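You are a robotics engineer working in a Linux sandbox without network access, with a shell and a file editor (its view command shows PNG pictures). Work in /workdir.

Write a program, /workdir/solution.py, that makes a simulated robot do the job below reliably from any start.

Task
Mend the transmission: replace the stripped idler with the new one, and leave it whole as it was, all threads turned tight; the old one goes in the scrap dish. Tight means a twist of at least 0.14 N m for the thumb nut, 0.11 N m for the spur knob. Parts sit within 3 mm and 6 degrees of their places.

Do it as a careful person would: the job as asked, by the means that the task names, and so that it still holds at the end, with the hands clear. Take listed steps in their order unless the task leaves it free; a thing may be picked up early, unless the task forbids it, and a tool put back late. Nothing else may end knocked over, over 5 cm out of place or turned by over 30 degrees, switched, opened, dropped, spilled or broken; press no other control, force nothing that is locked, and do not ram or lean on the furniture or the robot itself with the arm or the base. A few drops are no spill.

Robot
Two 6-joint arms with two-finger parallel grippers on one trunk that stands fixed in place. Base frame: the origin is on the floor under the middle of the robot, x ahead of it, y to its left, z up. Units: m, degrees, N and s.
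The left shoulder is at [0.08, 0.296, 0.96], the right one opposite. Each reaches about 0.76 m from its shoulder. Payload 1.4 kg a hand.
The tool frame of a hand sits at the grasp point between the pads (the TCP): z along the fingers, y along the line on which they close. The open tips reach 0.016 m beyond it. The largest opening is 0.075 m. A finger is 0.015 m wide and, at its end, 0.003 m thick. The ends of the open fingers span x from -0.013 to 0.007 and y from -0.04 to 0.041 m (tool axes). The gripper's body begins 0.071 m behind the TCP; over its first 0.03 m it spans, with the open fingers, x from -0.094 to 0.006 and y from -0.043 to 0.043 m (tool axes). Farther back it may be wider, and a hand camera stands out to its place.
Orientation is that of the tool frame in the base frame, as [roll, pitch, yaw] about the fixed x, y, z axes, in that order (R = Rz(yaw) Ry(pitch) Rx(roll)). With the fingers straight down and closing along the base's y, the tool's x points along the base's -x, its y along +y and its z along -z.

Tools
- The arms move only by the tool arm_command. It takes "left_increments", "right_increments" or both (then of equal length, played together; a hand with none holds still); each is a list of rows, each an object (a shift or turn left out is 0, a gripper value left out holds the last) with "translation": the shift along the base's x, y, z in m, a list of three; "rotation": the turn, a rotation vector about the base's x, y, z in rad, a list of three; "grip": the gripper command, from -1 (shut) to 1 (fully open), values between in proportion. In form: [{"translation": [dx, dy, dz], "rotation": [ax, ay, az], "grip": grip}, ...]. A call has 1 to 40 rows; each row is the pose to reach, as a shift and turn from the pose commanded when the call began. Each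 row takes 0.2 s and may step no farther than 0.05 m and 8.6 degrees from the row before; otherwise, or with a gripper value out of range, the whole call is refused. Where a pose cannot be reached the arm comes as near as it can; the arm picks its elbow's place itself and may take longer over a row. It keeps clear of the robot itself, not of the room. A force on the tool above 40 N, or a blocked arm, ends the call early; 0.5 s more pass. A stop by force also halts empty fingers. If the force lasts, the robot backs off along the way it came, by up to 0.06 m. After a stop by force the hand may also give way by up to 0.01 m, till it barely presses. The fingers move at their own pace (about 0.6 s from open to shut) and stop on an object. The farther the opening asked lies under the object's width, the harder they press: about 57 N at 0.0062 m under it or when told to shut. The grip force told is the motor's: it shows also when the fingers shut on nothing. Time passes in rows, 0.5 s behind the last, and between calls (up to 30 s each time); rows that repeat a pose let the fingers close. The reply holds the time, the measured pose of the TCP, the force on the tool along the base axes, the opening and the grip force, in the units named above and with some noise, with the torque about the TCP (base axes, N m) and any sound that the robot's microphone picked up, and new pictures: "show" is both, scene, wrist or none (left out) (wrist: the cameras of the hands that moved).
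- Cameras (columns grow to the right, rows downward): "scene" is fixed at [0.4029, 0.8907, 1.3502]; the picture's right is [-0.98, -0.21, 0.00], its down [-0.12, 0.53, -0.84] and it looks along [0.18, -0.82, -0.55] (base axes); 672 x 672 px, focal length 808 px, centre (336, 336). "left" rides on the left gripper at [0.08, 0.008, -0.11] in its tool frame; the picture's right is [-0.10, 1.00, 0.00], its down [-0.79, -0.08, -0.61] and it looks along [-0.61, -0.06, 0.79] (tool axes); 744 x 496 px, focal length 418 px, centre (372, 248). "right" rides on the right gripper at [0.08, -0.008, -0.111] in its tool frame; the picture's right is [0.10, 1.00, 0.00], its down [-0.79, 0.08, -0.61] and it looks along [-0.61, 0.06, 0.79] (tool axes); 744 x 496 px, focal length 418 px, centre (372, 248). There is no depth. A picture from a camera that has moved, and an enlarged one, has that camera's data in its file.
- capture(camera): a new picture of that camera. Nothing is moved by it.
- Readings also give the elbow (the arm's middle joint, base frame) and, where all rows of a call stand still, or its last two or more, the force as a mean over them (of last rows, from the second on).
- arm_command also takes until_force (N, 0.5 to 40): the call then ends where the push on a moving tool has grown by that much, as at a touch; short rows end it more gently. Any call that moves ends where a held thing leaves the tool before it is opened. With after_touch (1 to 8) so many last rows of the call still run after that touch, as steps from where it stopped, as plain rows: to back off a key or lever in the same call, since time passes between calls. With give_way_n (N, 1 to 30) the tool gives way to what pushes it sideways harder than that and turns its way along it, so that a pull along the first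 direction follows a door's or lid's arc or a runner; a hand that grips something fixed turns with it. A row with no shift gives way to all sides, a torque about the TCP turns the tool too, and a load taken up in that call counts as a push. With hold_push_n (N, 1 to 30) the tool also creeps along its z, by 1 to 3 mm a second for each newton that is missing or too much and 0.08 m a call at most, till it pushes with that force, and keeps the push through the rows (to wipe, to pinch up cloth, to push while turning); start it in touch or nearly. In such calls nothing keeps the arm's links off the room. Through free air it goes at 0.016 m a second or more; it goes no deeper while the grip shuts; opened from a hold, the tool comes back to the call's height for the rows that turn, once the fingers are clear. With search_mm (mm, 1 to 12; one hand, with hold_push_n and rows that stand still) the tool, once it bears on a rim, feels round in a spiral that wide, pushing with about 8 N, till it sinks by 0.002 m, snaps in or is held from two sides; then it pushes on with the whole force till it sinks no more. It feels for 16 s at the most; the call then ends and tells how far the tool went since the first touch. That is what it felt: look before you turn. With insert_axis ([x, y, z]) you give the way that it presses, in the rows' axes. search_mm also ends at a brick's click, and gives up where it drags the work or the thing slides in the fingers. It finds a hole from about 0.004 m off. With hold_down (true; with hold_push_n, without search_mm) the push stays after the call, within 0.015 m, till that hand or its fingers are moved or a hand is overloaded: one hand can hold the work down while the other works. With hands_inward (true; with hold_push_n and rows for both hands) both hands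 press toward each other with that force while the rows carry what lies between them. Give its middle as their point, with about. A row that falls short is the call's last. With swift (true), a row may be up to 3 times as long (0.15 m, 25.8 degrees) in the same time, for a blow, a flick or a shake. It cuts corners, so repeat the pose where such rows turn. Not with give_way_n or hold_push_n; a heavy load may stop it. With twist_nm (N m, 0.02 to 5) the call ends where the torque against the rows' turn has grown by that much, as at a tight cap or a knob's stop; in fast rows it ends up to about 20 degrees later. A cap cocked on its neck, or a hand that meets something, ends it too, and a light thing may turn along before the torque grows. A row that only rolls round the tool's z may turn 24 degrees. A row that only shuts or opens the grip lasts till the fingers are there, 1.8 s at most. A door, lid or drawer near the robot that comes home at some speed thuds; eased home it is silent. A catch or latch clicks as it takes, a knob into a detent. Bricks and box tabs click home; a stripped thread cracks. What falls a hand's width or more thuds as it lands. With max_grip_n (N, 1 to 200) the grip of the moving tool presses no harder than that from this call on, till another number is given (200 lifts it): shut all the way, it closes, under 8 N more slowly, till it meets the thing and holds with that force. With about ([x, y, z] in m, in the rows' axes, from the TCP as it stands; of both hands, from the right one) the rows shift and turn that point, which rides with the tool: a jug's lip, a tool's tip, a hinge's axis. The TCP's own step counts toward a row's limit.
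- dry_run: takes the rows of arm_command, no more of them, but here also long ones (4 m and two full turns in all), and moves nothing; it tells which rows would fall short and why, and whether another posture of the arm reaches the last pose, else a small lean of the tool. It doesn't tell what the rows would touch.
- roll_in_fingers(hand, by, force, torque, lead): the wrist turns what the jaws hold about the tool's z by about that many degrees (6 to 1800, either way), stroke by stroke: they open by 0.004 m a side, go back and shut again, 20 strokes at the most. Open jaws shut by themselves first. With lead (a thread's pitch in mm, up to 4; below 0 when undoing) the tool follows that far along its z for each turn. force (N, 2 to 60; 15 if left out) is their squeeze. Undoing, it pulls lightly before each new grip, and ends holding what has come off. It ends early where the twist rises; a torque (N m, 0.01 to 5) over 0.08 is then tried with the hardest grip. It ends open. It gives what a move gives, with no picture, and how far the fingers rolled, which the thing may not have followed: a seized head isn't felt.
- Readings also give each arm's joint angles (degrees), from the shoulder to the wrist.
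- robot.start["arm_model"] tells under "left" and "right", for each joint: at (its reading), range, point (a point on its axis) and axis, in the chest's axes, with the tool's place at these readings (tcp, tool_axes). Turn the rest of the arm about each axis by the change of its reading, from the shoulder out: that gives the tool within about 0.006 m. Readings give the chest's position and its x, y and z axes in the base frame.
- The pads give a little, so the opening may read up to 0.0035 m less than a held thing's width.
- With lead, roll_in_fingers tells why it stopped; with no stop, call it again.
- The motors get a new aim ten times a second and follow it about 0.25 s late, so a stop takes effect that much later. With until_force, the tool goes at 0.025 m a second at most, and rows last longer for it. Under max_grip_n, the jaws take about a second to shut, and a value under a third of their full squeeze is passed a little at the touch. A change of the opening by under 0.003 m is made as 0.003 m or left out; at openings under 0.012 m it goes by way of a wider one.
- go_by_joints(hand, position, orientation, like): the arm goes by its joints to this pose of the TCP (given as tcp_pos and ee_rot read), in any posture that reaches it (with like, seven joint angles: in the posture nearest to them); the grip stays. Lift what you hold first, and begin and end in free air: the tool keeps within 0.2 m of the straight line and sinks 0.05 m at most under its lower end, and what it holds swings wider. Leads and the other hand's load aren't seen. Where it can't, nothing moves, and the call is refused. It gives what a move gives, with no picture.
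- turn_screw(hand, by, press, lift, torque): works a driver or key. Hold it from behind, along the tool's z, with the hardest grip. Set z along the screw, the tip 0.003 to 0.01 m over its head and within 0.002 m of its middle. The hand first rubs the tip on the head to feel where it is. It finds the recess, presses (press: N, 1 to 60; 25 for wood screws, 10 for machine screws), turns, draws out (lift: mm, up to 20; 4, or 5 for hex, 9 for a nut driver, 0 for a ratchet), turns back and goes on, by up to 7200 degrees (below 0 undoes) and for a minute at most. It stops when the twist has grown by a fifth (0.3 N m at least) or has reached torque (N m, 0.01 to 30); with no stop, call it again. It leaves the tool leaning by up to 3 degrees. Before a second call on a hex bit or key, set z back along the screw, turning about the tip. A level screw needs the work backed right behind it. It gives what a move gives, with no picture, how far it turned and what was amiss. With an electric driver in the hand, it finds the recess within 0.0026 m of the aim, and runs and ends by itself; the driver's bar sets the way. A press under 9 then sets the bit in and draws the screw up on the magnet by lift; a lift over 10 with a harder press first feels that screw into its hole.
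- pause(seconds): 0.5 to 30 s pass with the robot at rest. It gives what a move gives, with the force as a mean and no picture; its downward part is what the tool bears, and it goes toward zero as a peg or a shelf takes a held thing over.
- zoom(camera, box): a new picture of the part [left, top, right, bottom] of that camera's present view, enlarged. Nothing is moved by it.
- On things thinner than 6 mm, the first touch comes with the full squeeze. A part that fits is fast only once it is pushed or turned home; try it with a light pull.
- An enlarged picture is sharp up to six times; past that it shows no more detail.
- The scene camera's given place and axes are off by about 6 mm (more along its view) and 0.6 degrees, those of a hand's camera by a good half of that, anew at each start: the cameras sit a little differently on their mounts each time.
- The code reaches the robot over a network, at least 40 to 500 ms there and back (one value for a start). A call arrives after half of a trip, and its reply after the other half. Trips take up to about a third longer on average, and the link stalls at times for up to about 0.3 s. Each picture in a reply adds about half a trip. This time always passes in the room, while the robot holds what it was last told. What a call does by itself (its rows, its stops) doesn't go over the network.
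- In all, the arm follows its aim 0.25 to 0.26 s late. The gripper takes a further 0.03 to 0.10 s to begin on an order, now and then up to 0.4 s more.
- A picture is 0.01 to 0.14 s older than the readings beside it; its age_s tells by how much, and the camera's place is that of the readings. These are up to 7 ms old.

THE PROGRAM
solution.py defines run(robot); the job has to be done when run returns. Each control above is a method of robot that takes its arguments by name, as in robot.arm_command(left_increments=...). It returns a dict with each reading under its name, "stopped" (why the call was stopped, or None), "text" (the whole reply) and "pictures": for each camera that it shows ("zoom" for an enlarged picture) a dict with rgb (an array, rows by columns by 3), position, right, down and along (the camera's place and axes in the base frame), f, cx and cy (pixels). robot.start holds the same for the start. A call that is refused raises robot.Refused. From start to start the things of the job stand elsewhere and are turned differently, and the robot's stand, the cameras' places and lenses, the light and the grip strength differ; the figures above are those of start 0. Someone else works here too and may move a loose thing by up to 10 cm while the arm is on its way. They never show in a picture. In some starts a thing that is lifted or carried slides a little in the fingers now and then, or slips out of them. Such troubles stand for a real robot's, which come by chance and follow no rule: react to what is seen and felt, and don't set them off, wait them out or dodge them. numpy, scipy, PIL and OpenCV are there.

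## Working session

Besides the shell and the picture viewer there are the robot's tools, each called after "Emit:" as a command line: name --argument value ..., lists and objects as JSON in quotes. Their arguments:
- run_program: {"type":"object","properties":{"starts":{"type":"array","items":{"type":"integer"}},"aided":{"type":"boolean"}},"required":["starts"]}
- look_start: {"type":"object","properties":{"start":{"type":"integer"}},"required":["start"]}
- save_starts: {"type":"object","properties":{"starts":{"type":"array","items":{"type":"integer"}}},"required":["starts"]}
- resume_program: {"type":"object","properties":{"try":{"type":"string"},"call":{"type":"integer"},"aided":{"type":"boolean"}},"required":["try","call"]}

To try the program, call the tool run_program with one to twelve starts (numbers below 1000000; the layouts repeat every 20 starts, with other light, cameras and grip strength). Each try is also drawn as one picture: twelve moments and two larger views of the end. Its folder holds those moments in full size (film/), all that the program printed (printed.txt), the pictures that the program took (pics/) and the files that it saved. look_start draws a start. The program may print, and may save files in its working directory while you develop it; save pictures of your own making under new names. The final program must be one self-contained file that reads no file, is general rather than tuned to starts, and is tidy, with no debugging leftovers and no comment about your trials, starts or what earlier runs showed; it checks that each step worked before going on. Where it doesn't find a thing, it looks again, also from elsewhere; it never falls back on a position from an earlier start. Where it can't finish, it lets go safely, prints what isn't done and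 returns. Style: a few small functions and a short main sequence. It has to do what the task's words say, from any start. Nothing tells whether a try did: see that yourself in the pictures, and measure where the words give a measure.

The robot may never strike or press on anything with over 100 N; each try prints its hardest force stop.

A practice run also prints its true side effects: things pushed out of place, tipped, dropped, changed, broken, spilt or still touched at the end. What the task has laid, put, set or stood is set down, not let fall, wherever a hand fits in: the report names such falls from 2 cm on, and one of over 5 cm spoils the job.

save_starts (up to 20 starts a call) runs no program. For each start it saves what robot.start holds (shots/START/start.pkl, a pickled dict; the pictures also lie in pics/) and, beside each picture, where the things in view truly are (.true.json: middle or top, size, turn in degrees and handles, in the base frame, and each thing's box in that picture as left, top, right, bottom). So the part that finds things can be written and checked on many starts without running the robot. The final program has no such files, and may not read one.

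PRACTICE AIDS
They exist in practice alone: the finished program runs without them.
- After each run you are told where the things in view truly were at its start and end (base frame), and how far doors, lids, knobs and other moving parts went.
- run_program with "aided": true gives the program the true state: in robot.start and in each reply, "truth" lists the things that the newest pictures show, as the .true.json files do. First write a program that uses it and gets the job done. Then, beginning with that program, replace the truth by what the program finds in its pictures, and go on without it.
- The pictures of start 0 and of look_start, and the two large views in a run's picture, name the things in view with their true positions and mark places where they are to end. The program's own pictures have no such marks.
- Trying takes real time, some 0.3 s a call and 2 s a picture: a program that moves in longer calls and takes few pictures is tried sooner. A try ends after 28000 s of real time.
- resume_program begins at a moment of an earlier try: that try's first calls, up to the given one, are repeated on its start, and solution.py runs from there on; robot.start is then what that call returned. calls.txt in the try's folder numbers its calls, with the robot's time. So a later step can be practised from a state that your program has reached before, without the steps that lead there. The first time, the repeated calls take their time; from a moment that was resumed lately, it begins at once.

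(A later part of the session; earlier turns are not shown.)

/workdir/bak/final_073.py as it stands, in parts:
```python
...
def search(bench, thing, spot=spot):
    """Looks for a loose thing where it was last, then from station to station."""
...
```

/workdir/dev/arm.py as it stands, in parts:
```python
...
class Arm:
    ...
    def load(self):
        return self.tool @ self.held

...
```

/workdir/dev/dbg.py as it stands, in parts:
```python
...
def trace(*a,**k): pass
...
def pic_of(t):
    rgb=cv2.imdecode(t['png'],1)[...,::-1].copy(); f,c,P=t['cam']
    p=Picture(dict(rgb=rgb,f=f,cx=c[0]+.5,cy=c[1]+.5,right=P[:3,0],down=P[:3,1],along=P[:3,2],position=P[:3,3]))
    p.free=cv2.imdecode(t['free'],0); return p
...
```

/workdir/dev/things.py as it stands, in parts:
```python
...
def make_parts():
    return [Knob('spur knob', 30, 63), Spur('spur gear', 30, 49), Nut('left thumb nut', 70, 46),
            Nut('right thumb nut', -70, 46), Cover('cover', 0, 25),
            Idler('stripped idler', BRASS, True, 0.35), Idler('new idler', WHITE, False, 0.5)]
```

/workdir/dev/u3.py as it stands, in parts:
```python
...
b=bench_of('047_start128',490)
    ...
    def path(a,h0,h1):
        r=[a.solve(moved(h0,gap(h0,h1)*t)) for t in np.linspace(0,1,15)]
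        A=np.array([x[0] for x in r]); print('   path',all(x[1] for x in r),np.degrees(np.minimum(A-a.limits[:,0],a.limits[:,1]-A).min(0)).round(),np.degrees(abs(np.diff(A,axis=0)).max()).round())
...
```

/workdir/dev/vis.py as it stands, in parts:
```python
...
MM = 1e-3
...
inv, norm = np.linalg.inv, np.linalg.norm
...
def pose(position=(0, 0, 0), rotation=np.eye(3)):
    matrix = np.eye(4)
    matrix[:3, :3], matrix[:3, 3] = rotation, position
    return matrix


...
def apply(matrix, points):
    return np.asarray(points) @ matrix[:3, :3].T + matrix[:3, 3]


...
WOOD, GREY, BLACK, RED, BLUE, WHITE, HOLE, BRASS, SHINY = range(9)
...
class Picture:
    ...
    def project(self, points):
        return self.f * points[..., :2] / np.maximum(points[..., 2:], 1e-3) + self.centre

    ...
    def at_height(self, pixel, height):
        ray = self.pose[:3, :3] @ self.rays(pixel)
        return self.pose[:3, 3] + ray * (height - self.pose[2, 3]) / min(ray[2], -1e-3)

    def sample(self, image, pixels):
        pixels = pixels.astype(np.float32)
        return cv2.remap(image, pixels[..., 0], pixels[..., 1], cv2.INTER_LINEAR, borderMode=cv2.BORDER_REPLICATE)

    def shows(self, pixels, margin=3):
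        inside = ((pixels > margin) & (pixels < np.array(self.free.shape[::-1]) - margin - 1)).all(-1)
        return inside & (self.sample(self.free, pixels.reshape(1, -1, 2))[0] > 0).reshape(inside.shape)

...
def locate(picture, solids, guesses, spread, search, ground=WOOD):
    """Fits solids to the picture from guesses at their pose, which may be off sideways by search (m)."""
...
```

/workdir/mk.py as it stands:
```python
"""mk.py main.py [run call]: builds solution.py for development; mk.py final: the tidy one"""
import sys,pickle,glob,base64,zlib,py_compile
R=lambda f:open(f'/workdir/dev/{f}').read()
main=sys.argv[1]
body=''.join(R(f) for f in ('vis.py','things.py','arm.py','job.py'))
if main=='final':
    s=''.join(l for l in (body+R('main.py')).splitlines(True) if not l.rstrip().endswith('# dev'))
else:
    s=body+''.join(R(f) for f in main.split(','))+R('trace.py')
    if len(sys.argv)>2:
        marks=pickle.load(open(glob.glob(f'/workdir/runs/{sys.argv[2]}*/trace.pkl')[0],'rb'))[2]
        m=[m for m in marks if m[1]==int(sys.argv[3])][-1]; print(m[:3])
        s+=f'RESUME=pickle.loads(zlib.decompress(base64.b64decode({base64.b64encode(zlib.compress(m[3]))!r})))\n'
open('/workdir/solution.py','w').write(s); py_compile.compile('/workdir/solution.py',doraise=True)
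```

View /workdir/sheet.png

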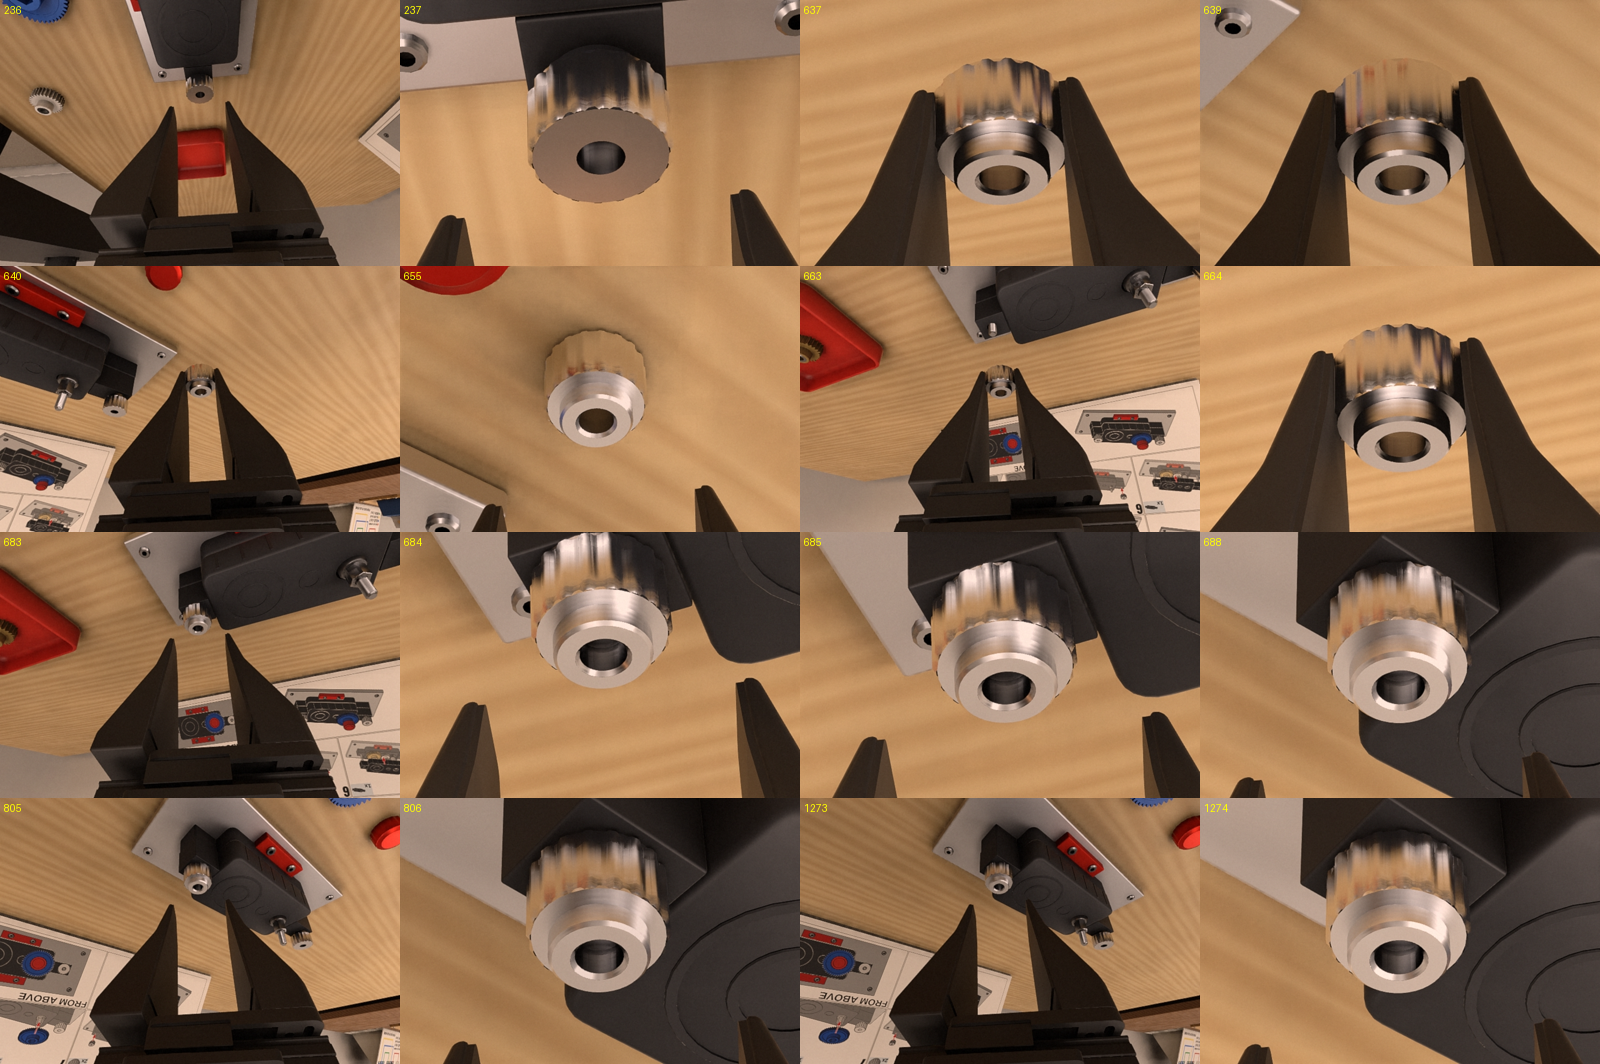

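```bash
cd /workdir && cat > dev/x23.py <<'E'

_plan=plan
def plan(bench): return _plan(bench)[:8]
E
python3 mk.py main.py,x23.py; ls dev/u*.py; head -40 dev/u9.py; cat dev/x22.py
```

```text
dev/u1.py
dev/u2.py
dev/u3.py
dev/u4.py
dev/u5.py
dev/u6.py
dev/u7.py
dev/u8.py
dev/u9.py
import pickle,sys,numpy as np
src=''.join(open('/workdir/dev/'+f).read() for f in ('vis.py','things.py','arm.py','job.py'))
exec(''.join(l for l in src.splitlines(True) if not l.rstrip().endswith('# dev')))
np.set_printoptions(precision=0,suppress=True,linewidth=200)
for d in sys.argv[1:]:
    TR,log,marks=pickle.load(open(d+'/trace.pkl','rb'))
    for m in (marks[5],marks[-1]):
        st=pickle.loads(m[3]); a=Arm.__new__(Arm); vars(a).update(st['arms'][0])
        print(d,m[0],a.box[:2,3]*1e3,np.degrees(a.errors),'caution',a.caution)
        for p in make_parts()[4:6]:
            out=[]
            for lean in (20,25,30,35,40):
                h=hand_at(apply(p.seat,p.grasp),p.yaws[0],lean)
                out.append(f'{lean}:'+str(np.array([np.degrees(a.solve(raised(h,z))[0][2]) for z in (0,0.075,0.105)])))
            print('  ',p.name[:10].ljust(10),*out)
    for lean in (20,30,40,45):
        print('table',lean,*[f"{x}:{np.array([np.degrees(a.solve(raised(inv(a.box)@hand_at(np.array([x,0.1,0.7575]),-20,lean),z))[0][2]) for z in (0,0.048,0.105)])}" for x in (0.6,0.62,0.64,0.66,0.68,0.7)])

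def slipped(bench):
    arm = bench.left; arm.note(arm.robot.start); arm.command, arm.aim = arm.read, arm.tool
    recover(bench); cover = bench.parts[4]
    search(bench, cover, spot_dropped)
    turn_over(bench, cover)
def plan(bench, _plan=plan):
    p = _plan(bench)
    return p[:8] + [('slipped', slipped)] + p[8:]
```

Emit:
run_program --starts '[172]' --aided true

```text
start 172: the program ran to its end; ended at 690 s after 280 calls; force stops 0; side effects: none; picture: runs/074_start172/film.png
truly, at the start (base frame, m): idler middle [0.247, 0.083, 0.749], turned -60.0 degrees; transmission cover middle [0.41, 0.202, 0.775], turned -90.0 degrees; spur gear middle [0.41, 0.232, 0.796], turned -90.0 degrees; thumb nut middle [0.41, 0.272, 0.793], turned -90.0 degrees; thumb nut middle [0.41, 0.132, 0.793], turned -90.0 degrees; spur knob middle [0.41, 0.232, 0.81], turned -90.0 degrees; gear scrap top [0.389, -0.059, 0.744], turned -88.0 degrees; scrap dish middle [0.389, -0.059, 0.752], turned -88.0 degrees
truly, at the end (base frame, m): top gear middle [0.409, 0.232, 0.78], turned -90.0 degrees; idler middle [0.247, 0.083, 0.749], turned -60.0 degrees; transmission cover middle [0.41, 0.202, 0.775], turned -90.0 degrees; spur gear middle [0.305, 0.187, 0.747], turned -74.0 degrees; thumb nut middle [0.322, 0.297, 0.747], turned 44.0 degrees; thumb nut middle [0.262, 0.252, 0.747], turned -75.0 degrees; spur knob middle [0.308, 0.253, 0.747], turned 165.0 degrees; gear scrap top [0.389, -0.059, 0.744], turned -88.0 degrees
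```

```bash
cd /workdir && grep -nE "pull|back|== " runs/074_start172/log.txt | cut -c1-200; tail -40 runs/074_start172/log.txt | cut -c1-200; for d in runs/0[5-7]*; do [ -f $d/log.txt ] && grep -HE "\] (pull|back) " $d/log.txt | cut -c1-170; done | grep -B1 " back " | head -60
```

```text
1:[0] == step 0
3:[3] == step 1
12:[20] == step 2
20:[23] == step 3
24:[25] == step 4
46:[82] pull 16.6 | l t219 pads [ 9.2 31.1 93.6] lag [8.9 1.  8.9] 0.2 F [-4.3  2.6 -0.9] Tz -0.09 w 22.3 sq 49.6
47:[84] == holding spur knob
53:[96] == step 5
61:[115] == holding spur gear
68:[128] == step 6
91:[186] pull 16.5 | l t458 pads [10.6 69.4 79.4] lag [10.3 -0.6  8.8] -0.0 F [ 4.5  0.3 -0.9] Tz -0.09 w 18.9 sq 47.9
92:[188] == holding left thumb nut
98:[200] == step 7
120:[260] pull 2.4 | l t654 pads [  1.4 -66.   66.1] lag [ 1.4  3.9 -4. ] 0.0 F [  2.9  -1.7 -11.8] Tz 0.02 w 18.3 sq 49.7
121:[261] back -1.0 | l t655 pads [  1.1 -67.2  62.8] lag [1.1 2.8 0.6] 0.1 F [1.1 0.  5.7] Tz -0.02 w 18.3 sq 49.5
123:[265] pull 16.9 | l t667 pads [  7.6 -72.1  80.5] lag [ 7.2 -2.   9.9] -0.1 F [ 0.9  0.5 -1.7] Tz -0.03 w 18.9 sq 48.5
124:[267] == holding right thumb nut
[184] grip left thumb nut | l t452 pads [-0.6 69.4 62.9] lag [-0.6 -0.6  0.4] 0.1 F [-1.1 -0.2  1.3] Tz -0.03 w 18.9 sq 48.2
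[186] pull 16.5 | l t458 pads [10.6 69.4 79.4] lag [10.3 -0.6  8.8] -0.0 F [ 4.5  0.3 -0.9] Tz -0.09 w 18.9 sq 47.9
[188] == holding left thumb nut
[190] #29 n2 f1821 share 0.99 d [-0.3  0.5  0.7] [-0.6 -0.1  0. ]
[190] in hand left thumb nut [ 0.1 -0.   0.8 -0.5 -0.1 -0.1] err [-1.2 -0.1  1. ] yaw 44.0 tilt 1
[191] #30 n26 f418 share 0.96 d [-1.8  0.6  0.4] [ 0.1 -0.1 -0.1]
[191] park left thumb nut [-90.  95.   0.] 45.0 35.7
[198] down left thumb nut [-88.4  94.7   0.9] [12.9  8.9  5.   1.2  0.  -0.1] | l t472 pads [-88.1  95.1  11. ] lag [ 1.5 -0.2  2.6] -0.3 F [0.8 0.8 0.1] Tz -0.07 w 18.9 sq 48.5
[200] == step 7
[200] take hold right thumb nut 20 [-90, -75, -60, -45, -30, -15, 0, 15, 30, 45]
[202] #31 n26 f418 share 0.88 d [ 1.  -3.4 -0.8] [-0.1  0.3 -0.2]
   truth thumb nut [-88.  95.   7.] 44.0 0; thumb nut [  0. -70.  53.] -90.0 0;
[203] #32 n2 f2178 share 0.84 d [0.1 0.6 0.7] [-0.4  0.2 -0. ]
[203] height right thumb nut 0.1 [0.  0.6 0.7]
[208] grip right thumb nut | l t486 pads [ -0.5 -69.4  56. ] lag [1.1 0.2 1.5] 0.1 F [ 0.2 -0.9  2.2] Tz 0.01 w 18.9 sq 51.0
[211] grip right thumb nut | l t497 pads [ -0.3 -70.6  59.2] lag [-0.3 -0.7  2.4] -0.1 F [-0.7 -0.7  0. ] Tz 0.04 w 18.3 sq 44.5
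[214] grip right thumb nut | l t507 pads [ -0.1 -70.6  58.3] lag [-0.1 -0.6  1.1] -0.0 F [0.1 0.2 1.1] Tz 0.00 w 18.9 sq 51.2
[217] grip right thumb nut | l t518 pads [  0.1 -70.6  59. ] lag [ 0.1 -0.6  1.3] -0.0 F [ 0.2 -0.4  0.5] Tz 0.01 w 18.3 sq 49.8
[221] grip right thumb nut | l t529 pads [ -0.6 -71.3  58.5] lag [-0.2 -1.7  1.5] -0.2 F [-3.2  1.2  1.3] Tz -0.08 w 18.9 sq 46.6
[225] grip right thumb nut | l t541 pads [ -0.1 -70.7  58.7] lag [-0.2 -1.1  1.5] -0.1 F [-0.5 -0.5  1.5] Tz -0.01 w 18.3 sq 48.5
[228] grip right thumb nut | l t551 pads [  0.  -71.   60.5] lag [-0.  -1.   1.7] 0.1 F [ 1.   0.  -0.3] Tz -0.01 w 18.9 sq 48.7
[231] grip right thumb nut | l t562 pads [  0. -71.  60.] lag [ 0.  -1.   0.9] -0.1 F [ 0.7 -0.4  0.6] Tz 0.02 w 18.3 sq 49.8
[235] grip right thumb nut | l t574 pads [ -0.1 -70.1  60.3] lag [ 0.1 -0.8  1.9] 0.1 F [ 0.  -0.8  0.1] Tz -0.02 w 18.9 sq 48.2
[238] grip right thumb nut | l t584 pads [  0.2 -70.3  61.7] lag [ 0.2 -0.3  1.8] -0.1 F [ 0.8 -1.2  0.3] Tz 0.00 w 18.3 sq 44.4
[242] grip right thumb nut | l t595 pads [ -0.1 -70.4  61.4] lag [ 0.8 -0.6  2.4] -0.2 F [-1.4 -0.2  0.2] Tz 0.03 w 18.9 sq 48.6
[245] grip right thumb nut | l t606 pads [  0.  -70.3  61.5] lag [ 0.  -0.3  0.9] -0.2 F [-2.4  0.6 -0.9] Tz 0.01 w 18.3 sq 49.8
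[248] grip right thumb nut | l t616 pads [  0.1 -69.7  62. ] lag [0.1 0.3 1. ] 0.1 F [ 1.3 -0.8  2.4] Tz -0.05 w 18.9 sq 48.3
[251] grip right thumb nut | l t627 pads [ -0.1 -70.7  62.5] lag [-0.2 -0.7  1.2] -0.1 F [ 0.2 -0.3  1.2] Tz 0.03 w 18.3 sq 50.3
[255] grip right thumb nut | l t638 pads [  0.1 -70.   63. ] lag [1.  0.1 2.4] -0.0 F [ 0.7 -0.8  1. ] Tz 0.01 w 18.9 sq 48.7
[258] grip right thumb nut | l t648 pads [  0.2 -69.8  63.3] lag [0.1 0.2 1.2] 0.0 F [0.3 0.  0.7] Tz 0.02 w 18.3 sq 49.8
[260] pull 2.4 | l t654 pads [  1.4 -66.   66.1] lag [ 1.4  3.9 -4. ] 0.0 F [  2.9  -1.7 -11.8] Tz 0.02 w 18.3 sq 49.7
[261] back -1.0 | l t655 pads [  1.1 -67.2  62.8] lag [1.1 2.8 0.6] 0.1 F [1.1 0.  5.7] Tz -0.02 w 18.3 sq 49.5
[263] grip right thumb nut | l t662 pads [ -0.4 -70.9  63.6] lag [-0.4 -0.9  1.1] -0.2 F [-0.7  0.5  3. ] Tz -0.01 w 18.9 sq 48.5
[265] pull 16.9 | l t667 pads [  7.6 -72.1  80.5] lag [ 7.2 -2.   9.9] -0.1 F [ 0.9  0.5 -1.7] Tz -0.03 w 18.9 sq 48.5
[267] == holding right thumb nut
[269] #33 n2 f1810 share 0.93 d [ 0.6  0.9 -0.1] [-0.6  0.3  0. ]
[269] in hand right thumb nut [-0.2  0.3 -0.3 -0.5  0.5 -0. ] err [-1.4  0.7 -1. ] yaw -75.0 tilt 0
[270] #34 n22 f418 share 0.99 d [-1.6  1.7 -2.3] [ 0.  -0.   0.2]
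[270] park right thumb nut [-150.   50.    0.] -75.0 35.2
[277] down right thumb nut [-149.    49.9    1.6] [14.3  9.8  5.9  1.6  1.1  0.4] | l t684 pads [-148.6   48.8   13.5] lag [1.1 0.1 2.9] 0.1 F [-0.3 -0.1  3.8] Tz 0.02 w 18.9 sq 49.0
runs/052_start63/log.txt:[82] pull 2.0 | l t205 pads [ 1.9 33.7 78.8] lag [ 1.8  3.5 -5.9] 0.1 F [ 0.7  0.7 -9.9] Tz -0.01 w 22.2 sq 49.9
runs/052_start63/log.txt:[83] back 0.2 | l t207 pads [ 1.  33.1 77. ] lag [1.  2.9 0.3] 0.4 F [ 1.3 -0.3  3.4] Tz -0.05 w 22.2 sq 49.6
--
runs/052_start65/log.txt:[282] pull 2.2 | l t680 pads [  1.6 -66.6  66.2] lag [ 1.5  3.3 -4. ] 0.3 F [ -1.    2.  -12.3] Tz -0.02 w 18.2 sq 50.1
runs/052_start65/log.txt:[283] back -0.6 | l t682 pads [  1.2 -66.7  63.4] lag [1.1 3.2 1.3] 0.2 F [-0.6  0.8  3.7] Tz 0.05 w 18.2 sq 50.2
--
runs/053_start61/log.txt:[87] pull 1.1 | l t219 pads [ 0.4 32.8 78.6] lag [ 0.4  2.7 -6.1] 0.1 F [ -1.    3.1 -11.1] Tz -0.07 w 22.2 sq 53.1
runs/053_start61/log.txt:[88] back -0.3 | l t220 pads [ 0.4 33.1 77.2] lag [0.4 3.1 0.6] 0.2 F [-2.5  1.4  4.8] Tz 0.03 w 22.2 sq 53.1
--
runs/053_start61/log.txt:[187] pull 0.5 | l t451 pads [-0.2 71.4 63.7] lag [-0.2  1.3 -6.5] 0.2 F [ -1.4   0.6 -11.2] Tz -0.08 w 18.5 sq 53.1
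runs/053_start61/log.txt:[188] back -0.4 | l t453 pads [-0.7 71.1 62.8] lag [-0.6  1.1  0.6] 0.3 F [ 2.5 -0.9  7.5] Tz -0.01 w 18.5 sq 52.6
--
runs/053_start63/log.txt:[299] pull 1.7 | l t658 pads [  1.7 -67.1  64.9] lag [ 1.7  2.8 -5.3] 0.3 F [ -4.4   2.9 -10.7] Tz -0.07 w 18.2 sq 49.6
runs/053_start63/log.txt:[300] back -0.8 | l t659 pads [  0.7 -67.2  62.4] lag [0.8 2.7 0.3] 0.2 F [-7.1  4.6  3.8] Tz 0.06 w 18.2 sq 49.2
--
runs/053_start72/log.txt:[87] pull 2.0 | l t224 pads [ 2.5 34.3 80.5] lag [ 2.4  4.1 -4.2] -0.1 F [ -3.6   1.6 -11.4] Tz 0.01 w 22.3 sq 49.7
runs/053_start72/log.txt:[88] back -0.7 | l t226 pads [ 2.3 32.5 77.7] lag [2.2 2.4 1. ] 0.2 F [2.2 0.6 4. ] Tz -0.06 w 22.3 sq 48.6
--
runs/053_start73/log.txt:[217] pull 1.9 | l t448 pads [ 2.1 71.3 64.3] lag [ 2.   1.3 -5.8] 0.2 F [ 3.9  0.  -8.8] Tz -0.02 w 18.2 sq 51.2
runs/053_start73/log.txt:[218] back -0.8 | l t449 pads [ 0.8 71.4 61.7] lag [ 0.8  1.4 -0.5] 0.1 F [-1.6  1.   4.9] Tz -0.01 w 18.2 sq 51.1
--
runs/055_start142/log.txt:[90] pull 1.9 | l t234 pads [ 2.8 33.9 80.5] lag [ 2.8  3.8 -4.2] 0.2 F [ 6.9 -1.5 -5.8] Tz 0.04 w 22.2 sq 51.3
runs/055_start142/log.txt:[91] back -0.7 | l t236 pads [ 1.7 34.2 77.8] lag [1.7 4.  1.1] 0.2 F [1.3 1.2 6.3] Tz -0.02 w 22.0 sq 50.8
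--
runs/057_start140/log.txt:[319] pull 2.2 | l t702 pads [  3.2 -65.3  65.5] lag [ 3.2  4.6 -4.7] 0.6 F [10.2 -4.4 -9.2] Tz -0.04 w 18.3 sq 44.7
runs/057_start140/log.txt:[320] back 2.6 | l t704 pads [ -1.  -69.6  65.9] lag [-1.   0.3  3.7] -0.1 F [ 0.8 -0.2  5.4] Tz -0.03 w 18.3 sq 44.6
--
runs/057_start142/log.txt:[93] pull 1.3 | l t238 pads [ 2.2 33.1 79.1] lag [ 2.2  2.9 -5.6] 0.2 F [-6.8  3.9 -9.9] Tz -0.07 w 22.2 sq 51.2
runs/057_start142/log.txt:[94] back -0.5 | l t240 pads [ 0.9 33.6 77.3] lag [0.9 3.5 0.6] 0.1 F [-7.   2.8  3.8] Tz 0.05 w 22.0 sq 50.5
--
runs/058_start141/log.txt:[282] pull 1.3 | l t620 pads [ -0.2 -68.4  65. ] lag [-0.2  1.6 -5.1] -0.0 F [-2.   3.  -9.7] Tz -0.05 w 18.2 sq 53.1
runs/058_start141/log.txt:[283] back -0.1 | l t621 pads [ -0.4 -68.8  63.7] lag [-0.4  1.2  1.6] 0.2 F [ 0.9 -0.1  5. ] Tz 0.01 w 18.2 sq 53.4
--
runs/058_start142/log.txt:[295] pull 1.6 | l t720 pads [  1.8 -68.8  63.8] lag [ 1.8  1.1 -6.4] 0.4 F [-6.7  4.7 -8.9] Tz -0.07 w 18.2 sq 51.5
runs/058_start142/log.txt:[296] back -0.8 | l t722 pads [  1.5 -66.9  61.4] lag [ 1.5  3.1 -0.8] 0.5 F [-9.3  6.9  3. ] Tz -0.05 w 18.2 sq 50.8
--
runs/074_start172/log.txt:[260] pull 2.4 | l t654 pads [  1.4 -66.   66.1] lag [ 1.4  3.9 -4. ] 0.0 F [  2.9  -1.7 -11.8] Tz 0.02 w 18.3 sq 49.7
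runs/074_start172/log.txt:[261] back -1.0 | l t655 pads [  1.1 -67.2  62.8] lag [1.1 2.8 0.6] 0.1 F [1.1 0.  5.7] Tz -0.02 w 18.3 sq 49.5
```

```bash
cd /workdir && cat > solution.py <<'E'
def run(robot):
    print('\n'.join(l for l in robot.start['text'].split('\n') if not l.startswith(('right','chest'))))
E
```

```text
(no output)
```

Emit:
resume_program --try "073_start172" --call 251 --aided true

```text
start 172: the program ran to its end; ended at 643 s after 0 calls; force stops 0; side effects: cover nut is still touched; picture: runs/075_start172/film.png
truly, at the start (base frame, m): idler middle [0.247, 0.083, 0.749], turned -60.0 degrees; transmission cover middle [0.41, 0.202, 0.775], turned -90.0 degrees; spur gear middle [0.41, 0.232, 0.796], turned -90.0 degrees; thumb nut middle [0.41, 0.272, 0.793], turned -90.0 degrees; thumb nut middle [0.41, 0.132, 0.793], turned -90.0 degrees; spur knob middle [0.41, 0.232, 0.81], turned -90.0 degrees; gear scrap top [0.389, -0.059, 0.744], turned -88.0 degrees; scrap dish middle [0.389, -0.059, 0.752], turned -88.0 degrees
truly, at the end (base frame, m): idler middle [0.247, 0.083, 0.749], turned -60.0 degrees; transmission cover middle [0.41, 0.202, 0.775], turned -90.0 degrees; spur gear middle [0.303, 0.187, 0.747], turned -75.0 degrees; thumb nut middle [0.32, 0.297, 0.747], turned 43.0 degrees; spur knob middle [0.308, 0.253, 0.747], turned 165.0 degrees; gear scrap top [0.389, -0.059, 0.744], turned -88.0 degrees; scrap dish middle [0.389, -0.059, 0.752], turned -88.0 degrees; leaflet middle [0.734, 0.148, 0.873], turned -91.0 degrees
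t: 642.6
left_tcp_pos: [0.4079, 0.1197, 0.8168]
left_ee_rot: [-173.1, 20.6, -129.5]
left_wrist_force: [-2.1, 3.2, 2.0]
left_ft_torque: [-0.05, -0.07, -0.03]
left_grip_width: 0.0183
left_grasp_force: 48.8
left_joint angles: [29.3, 27.4, 0.0, 108.7, 32.9, 108.8, 76.7]
left_elbow: [0.183, 0.2311, 1.194]
left joints allow a turn about the tool's z of: [200.0, -40.0]
```

Emit:
resume_program --try "073_start172" --call 252

```text
start 172: the program ran to its end; ended at 644 s after 0 calls; force stops 0; side effects: cover nut is still touched; picture: runs/076_start172/film.png
truly, at the start (base frame, m): idler middle [0.247, 0.083, 0.749], turned -60.0 degrees; transmission cover middle [0.41, 0.202, 0.775], turned -90.0 degrees; spur gear middle [0.41, 0.232, 0.796], turned -90.0 degrees; thumb nut middle [0.41, 0.272, 0.793], turned -90.0 degrees; thumb nut middle [0.41, 0.132, 0.793], turned -90.0 degrees; spur knob middle [0.41, 0.232, 0.81], turned -90.0 degrees; gear scrap top [0.389, -0.059, 0.744], turned -88.0 degrees; scrap dish middle [0.389, -0.059, 0.752], turned -88.0 degrees
truly, at the end (base frame, m): idler middle [0.247, 0.083, 0.749], turned -60.0 degrees; transmission cover middle [0.41, 0.202, 0.775], turned -90.0 degrees; spur gear middle [0.303, 0.187, 0.747], turned -75.0 degrees; thumb nut middle [0.32, 0.297, 0.747], turned 43.0 degrees; thumb nut middle [0.41, 0.132, 0.799], turned -90.0 degrees; spur knob middle [0.308, 0.253, 0.747], turned 165.0 degrees; gear scrap top [0.389, -0.059, 0.744], turned -88.0 degrees; scrap dish middle [0.389, -0.059, 0.752], turned -88.0 degrees; leaflet middle [0.734, 0.148, 0.873], turned -91.0 degrees
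t: 643.9
left_tcp_pos: [0.4082, 0.1202, 0.8193]
left_ee_rot: [-173.1, 20.6, -129.2]
left_wrist_force: [-3.1, 3.0, -9.8]
left_ft_torque: [-0.08, -0.19, 0.05]
left_grip_width: 0.0183
left_grasp_force: 48.8
left_joint angles: [29.3, 27.1, 0.0, 108.4, 33.5, 108.9, 77.0]
left_elbow: [0.182, 0.2311, 1.195]
left joints allow a turn about the tool's z of: [200.0, -40.0]
```

Emit:
resume_program --try "073_start172" --call 253

```text
start 172: the program ran to its end; ended at 645 s after 0 calls; force stops 0; side effects: cover nut is still touched; picture: runs/077_start172/film.png
truly, at the start (base frame, m): idler middle [0.247, 0.083, 0.749], turned -60.0 degrees; transmission cover middle [0.41, 0.202, 0.775], turned -90.0 degrees; spur gear middle [0.41, 0.232, 0.796], turned -90.0 degrees; thumb nut middle [0.41, 0.272, 0.793], turned -90.0 degrees; thumb nut middle [0.41, 0.132, 0.793], turned -90.0 degrees; spur knob middle [0.41, 0.232, 0.81], turned -90.0 degrees; gear scrap top [0.389, -0.059, 0.744], turned -88.0 degrees; scrap dish middle [0.389, -0.059, 0.752], turned -88.0 degrees
truly, at the end (base frame, m): idler middle [0.247, 0.083, 0.749], turned -60.0 degrees; transmission cover middle [0.41, 0.202, 0.775], turned -90.0 degrees; spur gear middle [0.303, 0.187, 0.747], turned -75.0 degrees; thumb nut middle [0.32, 0.297, 0.747], turned 43.0 degrees; thumb nut middle [0.409, 0.128, 0.803], turned -90.0 degrees; spur knob middle [0.308, 0.253, 0.747], turned 165.0 degrees; gear scrap top [0.389, -0.059, 0.744], turned -88.0 degrees; scrap dish middle [0.389, -0.059, 0.752], turned -88.0 degrees; leaflet middle [0.734, 0.148, 0.873], turned -91.0 degrees
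t: 645.2
left_tcp_pos: [0.4071, 0.1169, 0.8191]
left_ee_rot: [-172.9, 19.8, -129.5]
left_wrist_force: [-4.1, 2.8, 5.5]
left_ft_torque: [0.06, -0.01, 0.0]
left_grip_width: 0.0183
left_grasp_force: 48.8
left_joint angles: [29.4, 27.3, 0.0, 108.3, 33.6, 108.0, 76.9]
left_elbow: [0.183, 0.2311, 1.195]
left joints allow a turn about the tool's z of: [200.0, -40.0]
```

Emit:
resume_program --try "073_start172" --call 254

```text
start 172: the program ran to its end; ended at 651 s after 0 calls; force stops 0; side effects: none; picture: runs/078_start172/film.png
truly, at the start (base frame, m): idler middle [0.247, 0.083, 0.749], turned -60.0 degrees; transmission cover middle [0.41, 0.202, 0.775], turned -90.0 degrees; spur gear middle [0.41, 0.232, 0.796], turned -90.0 degrees; thumb nut middle [0.41, 0.272, 0.793], turned -90.0 degrees; thumb nut middle [0.41, 0.132, 0.793], turned -90.0 degrees; spur knob middle [0.41, 0.232, 0.81], turned -90.0 degrees; gear scrap top [0.389, -0.059, 0.744], turned -88.0 degrees; scrap dish middle [0.389, -0.059, 0.752], turned -88.0 degrees
truly, at the end (base frame, m): idler middle [0.247, 0.083, 0.749], turned -60.0 degrees; transmission cover middle [0.41, 0.202, 0.775], turned -90.0 degrees; spur gear middle [0.303, 0.187, 0.747], turned -75.0 degrees; thumb nut middle [0.32, 0.297, 0.747], turned 43.0 degrees; thumb nut middle [0.37, 0.02, 0.747], turned 50.0 degrees; spur knob middle [0.308, 0.253, 0.747], turned 165.0 degrees; gear scrap top [0.389, -0.059, 0.744], turned -88.0 degrees; scrap dish middle [0.389, -0.059, 0.752], turned -88.0 degrees; leaflet middle [0.734, 0.148, 0.873], turned -91.0 degrees
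t: 650.6
left_tcp_pos: [0.406, 0.1272, 0.8188]
left_ee_rot: [176.6, 23.3, 91.9]
left_wrist_force: [2.7, -1.8, -0.4]
left_ft_torque: [0.1, 0.04, 0.11]
left_grip_width: 0.0332
left_grasp_force: 0.0
left_joint angles: [23.8, 26.2, 0.0, 110.4, 29.7, 70.7, -61.3]
left_elbow: [0.185, 0.2451, 1.197]
left joints allow a turn about the tool's z of: [50.0, -190.0]
```

```bash
cd /workdir && cp bak/final_073.py solution.py; for d in runs/*; do [ -f $d/log.txt ] && grep -HE "\] (pull|back) " $d/log.txt; done > /tmp/pulls.txt; python3 - <<'E'
import re
L=[l for l in open('/tmp/pulls.txt') if int(l[5:8])>=40]
import numpy as np
P=[];B=[]
for i,l in enumerate(L):
    m=re.search(r'\] (pull|back) (\S+) ',l); v=float(m[2])
    if m[1]=='pull': P.append(v)
    else: B.append((P[-1],v,l[:24]))
print(np.histogram(P,bins=np.arange(-2,24,1)))
print([b for b in B if b[0]>3 or b[1]>1.2]); print(len(B))
E
```

```text
(array([ 0,  0,  2, 20, 10,  0,  0,  0,  0,  0,  0,  0,  0,  0,  0,  1,  3,
        7, 19, 23, 17, 15, 17, 14,  9]), array([-2, -1,  0,  1,  2,  3,  4,  5,  6,  7,  8,  9, 10, 11, 12, 13, 14,
       15, 16, 17, 18, 19, 20, 21, 22, 23]))
[(2.2, 2.6, 'runs/057_start140/log.tx')]
32
```

```bash
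cd /workdir && cat runs/073_start172/pics/323_zoom.json; echo; cat dev/u5.py | head -50; cat dev/dbg.py; grep -lE "rescue|dropped|spot_dropped|lying" runs/*/log.txt | tail -40; grep -n "def rescue" -B2 -A22 dev/job.py; grep -n "def spot_dropped" -A22 dev/job.py
```

```text
{"position": [0.2252, 0.1828, 1.0124], "right": [0.3029, 0.9527, -0.0263], "down": [0.5651, -0.1573, 0.8099], "along": [0.7674, -0.2602, -0.586], "f": 2501.1, "cx": 1346.1, "cy": 896.4, "age_s": 0.089}
import pickle,json,glob,sys,numpy as np
from scipy.spatial.transform import Rotation as R
def P(p,r): m=np.eye(4); m[:3,:3]=r; m[:3,3]=p; return m
for d in sys.argv[1:]:
    TR,log,marks=pickle.load(open(d+'/trace.pkl','rb'))
    fs=[f for f in sorted(glob.glob(d+'/pics/*.json'),key=lambda f:int(f.split('/')[-1].split('_')[0])) if not f.split('/')[-1].startswith('000') and 'true' not in f]
    looks=[]; last=None
    for n,name,k,o in log:
        if 'left_tcp_pos' in o: last=o
        if name in('capture','zoom'): looks.append((n,k['camera'],last))
    assert len(fs)==len(looks),(len(fs),len(looks))
    M={'left':[],'right':[]}
    for f,(n,c,o) in zip(fs,looks):
        if c=='scene' or o is None: continue
        j=json.load(open(f)); cam=P(j['position'],R.from_matrix(np.c_[j['right'],j['down'],j['along']]).as_matrix())
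        M[c].append((n,np.linalg.inv(P(o[c+'_tcp_pos'],R.from_euler('xyz',o[c+'_ee_rot'],degrees=True).as_matrix()))@cam))
    out=[]
    for c in M:
        pts=np.array([(m@[0,0,0.16,1])[:3] for n,m in M[c]]); e=np.linalg.norm(pts-np.median(pts,0),axis=1)*1e3
        out.append(f'{c} n{len(e)} med {np.median(e):.2f} >0.7:{(e>0.7).sum()} >1.5:{(e>1.5).sum()} >3:{(e>3).sum()} max {e.max():.1f}')
    print(d,*out)
import sys,pickle,types,json,glob
sys.path.insert(0,'/workdir'); sys.path.insert(0,'/workdir/dev')
from mont import mont
from pio import load
def trace(*a,**k): pass
for _f in ('vis','things','arm','job'):
    try: exec(open(f'/workdir/dev/{_f}.py').read())
    except FileNotFoundError: pass
np.set_printoptions(precision=2,suppress=True,linewidth=200)
def pic_of(t):
    rgb=cv2.imdecode(t['png'],1)[...,::-1].copy(); f,c,P=t['cam']
    p=Picture(dict(rgb=rgb,f=f,cx=c[0]+.5,cy=c[1]+.5,right=P[:3,0],down=P[:3,1],along=P[:3,2],position=P[:3,3]))
    p.free=cv2.imdecode(t['free'],0); return p
def solids_of(t):
    out=[]
    for d in t['solids']: s=Prism.__new__(Prism); s.__dict__.update(d); s.sharp=d.get('sharp',d.get('seen',0)>0); out.append(s)
    return out
def overlay(pic,view,solids,ground=WOOD,k=1,crop=None,text=''):
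    im=cv2.resize(pic.rgb[...,::-1],None,fx=k,fy=k,interpolation=cv2.INTER_CUBIC)
    im=(255*(im/255.)**0.7).astype(np.uint8)
    m=cv2.resize(pic.free,None,fx=k,fy=k)==0; im[m]=im[m]*0.7
    e=seen_edges(pic,view,solids,ground)
    if len(e):
        at,n,off,w=match(pic,view,e,3)
        for a,o,ww in zip(at,off,w):
            cv2.circle(im,tuple(np.round(((a+.5)*k-.5)*16).astype(int)),16,(0,255,0) if ww>.3 and abs(o)<1.5 else (255,0,255),-1,cv2.LINE_AA,4)
    if crop is not None: im=im[crop[1]*k:crop[3]*k,crop[0]*k:crop[2]*k].copy()
    cv2.putText(im,text,(5,22),0,.7,(0,255,255),2)
    return im
def traces(run): return pickle.load(open(glob.glob(f'/workdir/runs/{run}*/trace.pkl')[0],'rb'))
def bench_of(run,call=None):
    marks=traces(run)[2]; R=pickle.loads([m for m in marks if call in (None,m[1])][-1][3])
    b=Bench.__new__(Bench); b.parts,b.dish=make_parts(),Dish('scrap dish'); things=[*b.parts,b.dish]
    for t,d in zip(things,R['things']): vars(t).update(d)
    b.arms=[]
    for d in R['arms']:
        a=Arm.__new__(Arm); vars(a).update(d); a.part=None if d['part'] is None else things[d['part']]; b.arms.append(a)
    b.left,b.right=b.arms; b.bare=R['bare']; b.active=b.arms[R['active']]
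    return b
if __name__=='__main__':
    TR=traces(sys.argv[1])[0]
    ids=[int(a) for a in sys.argv[2:]]
    mont([overlay(pic_of(TR[i]),TR[i]['view'],solids_of(TR[i]),TR[i]['ground'],text=f"#{i} {TR[i]['share']:.2f}") for i in ids],'/tmp/m1.png',min(3,len(ids)) if len(ids)!=4 else 2,744 if len(ids)<=4 else 620)
runs/036_start60/log.txt
runs/036_start61/log.txt
runs/036_start62/log.txt
runs/036_start63/log.txt
runs/036_start64/log.txt
runs/036_start65/log.txt
runs/036_start66/log.txt
runs/036_start67/log.txt
runs/036_start68/log.txt
runs/036_start69/log.txt
runs/036_start70/log.txt
runs/036_start71/log.txt
630-
631-
632:def rescue(bench, part):
633-    """Finds a dropped part, and turns it over unless it stands on its post or on the table."""
634-    search(bench, part, spot_dropped)
635-    if part.oblong and shows_hollow(bench.active, part):
636-        part.place = part.place @ pose(part.middle, turn(Y * np.pi)) @ pose(-part.middle)
637-    tilt = tilt_of(part.place)
638-    if tilt < 12 and norm(gap(part.seat, part.place)[:2]) < 5 * MM:
639-        part.place, part.fitted, part.dropped = shifted(part.seat, Z * max(above_seat(part), 2 * PLAY)), True, False
640-    elif tilt < 12 and part.place[2, 3] < 4 * MM:
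641-        part.place, part.dropped = levelled(part.place), False
642-    elif tilt > 110 and isinstance(part, Spur):
643-        raise Mishap(f'the {part.name} lies upside down, and is too flat to be turned over')
644-    else:
645-        turn_over(bench, part)
646-
647-
648-# ---------------------------------------------------------------- taking off
649-
650-PITCH, THREAD = 1 * MM, 6 * MM
651-PLAY = 2.5 * MM  # a part that seems no higher than this above its seat is on it
652-
653-
654-def above_seat(part):
501:def spot_dropped(bench, arm, picture, part):
502-    """Notes where the picture shows a part, on its post or lying anyhow, and tells whether it does."""
503-    tint, fits = (picture.colours() == part.colour).astype(np.float32), []
504-    for point in hints(bench, picture, part):
505-        ray = (point - picture.pose[:3, 3]) / (point - picture.pose[:3, 3])[2]
506-        guesses = [pose(point + rise * ray, rest) @ pose(-part.middle) for rise in (0, 0.02) for rest in rests(part)]
507-        for seen, score in make_out(bench, arm, part, guesses, 70 if part.oblong else 18):
508-            inner = picture.project(apply(inv(picture.pose) @ seen, [(part.corners + part.middle) / 2]))
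509-            place = rested(bench, picture.pose[:3, 3], part, seen)
510-            if place is not None and picture.sample(tint, inner).mean() > 0.3:
511-                fits.append((place, score * (1 + 0.25 * place[:2, 2] @ part.place[:2, 2])))
512-    say('fits', *[f'{apply(f[0], part.middle) * 1e3} {tilt_of(f[0]):.0f} {f[1]:.0f};' for f in sorted(fits, key=lambda f: -f[1])[:5]])  # dev
513-    part.place = max(fits, key=lambda found: found[1], default=[part.place])[0]
514-    return bool(fits)
515-
516-
517-def is_capsized(part):
518-    return isinstance(part, Cover) and tilt_of(part.place) > 90
519-
520-
521-def shows_hollow(arm, cover):
522-    """Whether the cover is darker inside its rim than on its ears, as it is when it lies upside down."""
523-    def lightness(points):
```

```bash
cd /workdir && cat > dev/u10.py <<'E'
import sys; sys.path.insert(0,'/workdir/dev')
from dbg import *
from PIL import Image
nut=make_parts()[2]
RING=np.array([(r*np.cos(a),r*np.sin(a),15) for r in np.arange(4.4,8.3,0.3) for a in np.radians(range(0,360,8))])*MM
def rough(p,place):
    px=p.project(apply(inv(p.pose)@place,RING)); ok=p.shows(px)
    f=p.sample(p.features,px[None])[0].reshape(-1,45,3)
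    return np.mean(np.ptp(f,axis=0).max(1)), np.median(np.ptp(f,axis=0).max(1))
def test(p,guess):
    place,share=locate(p,nut.detail,[guess],(4*MM,0.02),4*MM,SHINY)
    return share,*rough(p,place),place
up=[]
for d in sorted(glob.glob('/workdir/runs/0[5-7]*/trace.pkl'))[::2]:
    TR=pickle.load(open(d,'rb'))[0]
    for i,t in enumerate(TR):
        if len(t['solids'])==2 and abs(np.ptp(t['solids'][0]['outline'][:,0])-0.0185)<1e-4 and t['share']>0.5:
            p=pic_of(t); s,a,b,pl=test(p,p.pose@t['view']); up.append((a,b,s,p.f/norm(t['view'][:3,3]),d[14:26],i))
print(len(up)); print(np.percentile([u[:3] for u in up],[1,10,50,90,99,100],axis=0))
for u in sorted(up,key=lambda u:-u[1])[:8]: print(u)
for n,(u,v) in {323:(440,235),325:(372,275),620:(350,265),655:(365,255),334:(375,280),637:(375,300),664:(372,305),685:(378,265)}.items():
    j=json.load(open(f'/workdir/runs/073_start172/pics/{n}_zoom.json')); j['rgb']=np.array(Image.open(f'/workdir/runs/073_start172/pics/{n}_zoom.png').convert('RGB')); p=Picture(j)
    h={334:.81,637:.84,664:.84,685:.801}.get(n,.755)
    out=[]
    for du in (-20,0,20):
      for dv in (-20,0,20):
        top=p.at_height((u+du,v+dv),h); out.append(test(p,pose(top-0.015*Z))[:3])
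    print(n,p.rgb.shape,np.min(out,0),np.max(out,0))
E
python3 dev/u10.py
```

```text
189
[[0.01 0.01 0.87]
 [0.02 0.02 0.9 ]
 [0.04 0.03 0.98]
 [0.13 0.05 1.  ]
 [0.18 0.11 1.  ]
 [0.27 0.14 1.  ]]
(np.float32(0.2659643), np.float32(0.14068484), np.float64(0.9612403100775194), np.float64(9173.918948282319), '052_start64/', 91)
(np.float32(0.12664643), np.float32(0.12215996), np.float64(0.9894736842105263), np.float64(11829.598857983794), '052_start66/', 78)
(np.float32(0.10686044), np.float32(0.11282551), np.float64(0.8144329896907216), np.float64(12029.803328278342), '052_start64/', 92)
(np.float32(0.08631022), np.float32(0.091321945), np.float64(1.0), np.float64(9197.85392706289), '052_start66/', 66)
(np.float32(0.13123463), np.float32(0.08446741), np.float64(0.967391304347826), np.float64(12231.742597584573), '052_start64/', 33)
(np.float32(0.2073591), np.float32(0.0707953), np.float64(0.956989247311828), np.float64(12279.822841854842), '057_start140', 27)
(np.float32(0.06930515), np.float32(0.06860566), np.float64(0.9224806201550387), np.float64(12637.906950061211), '052_start62/', 28)
(np.float32(0.06902839), np.float32(0.06835389), np.float64(0.8992248062015504), np.float64(12635.958054360073), '052_start68/', 26)
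323 (496, 744, 3) [0.11 0.19 0.11] [0.31 0.41 0.37]
325 (496, 744, 3) [0.43 0.54 0.31] [0.5  0.74 0.71]
620 (496, 744, 3) [0.3 0.7 0.7] [0.5  0.89 0.89]
655 (496, 744, 3) [0.43 0.52 0.41] [0.47 0.68 0.45]
334 (496, 744, 3) [0.32 0.74 0.62] [0.51 0.98 1.  ]
637 (496, 744, 3) [0.26 0.98 1.02] [0.47 1.36 1.59]
664 (496, 744, 3) [0.22 0.97 1.11] [0.44 1.31 1.54]
685 (496, 744, 3) [0.4  0.59 0.47] [0.46 0.63 0.5 ]
```

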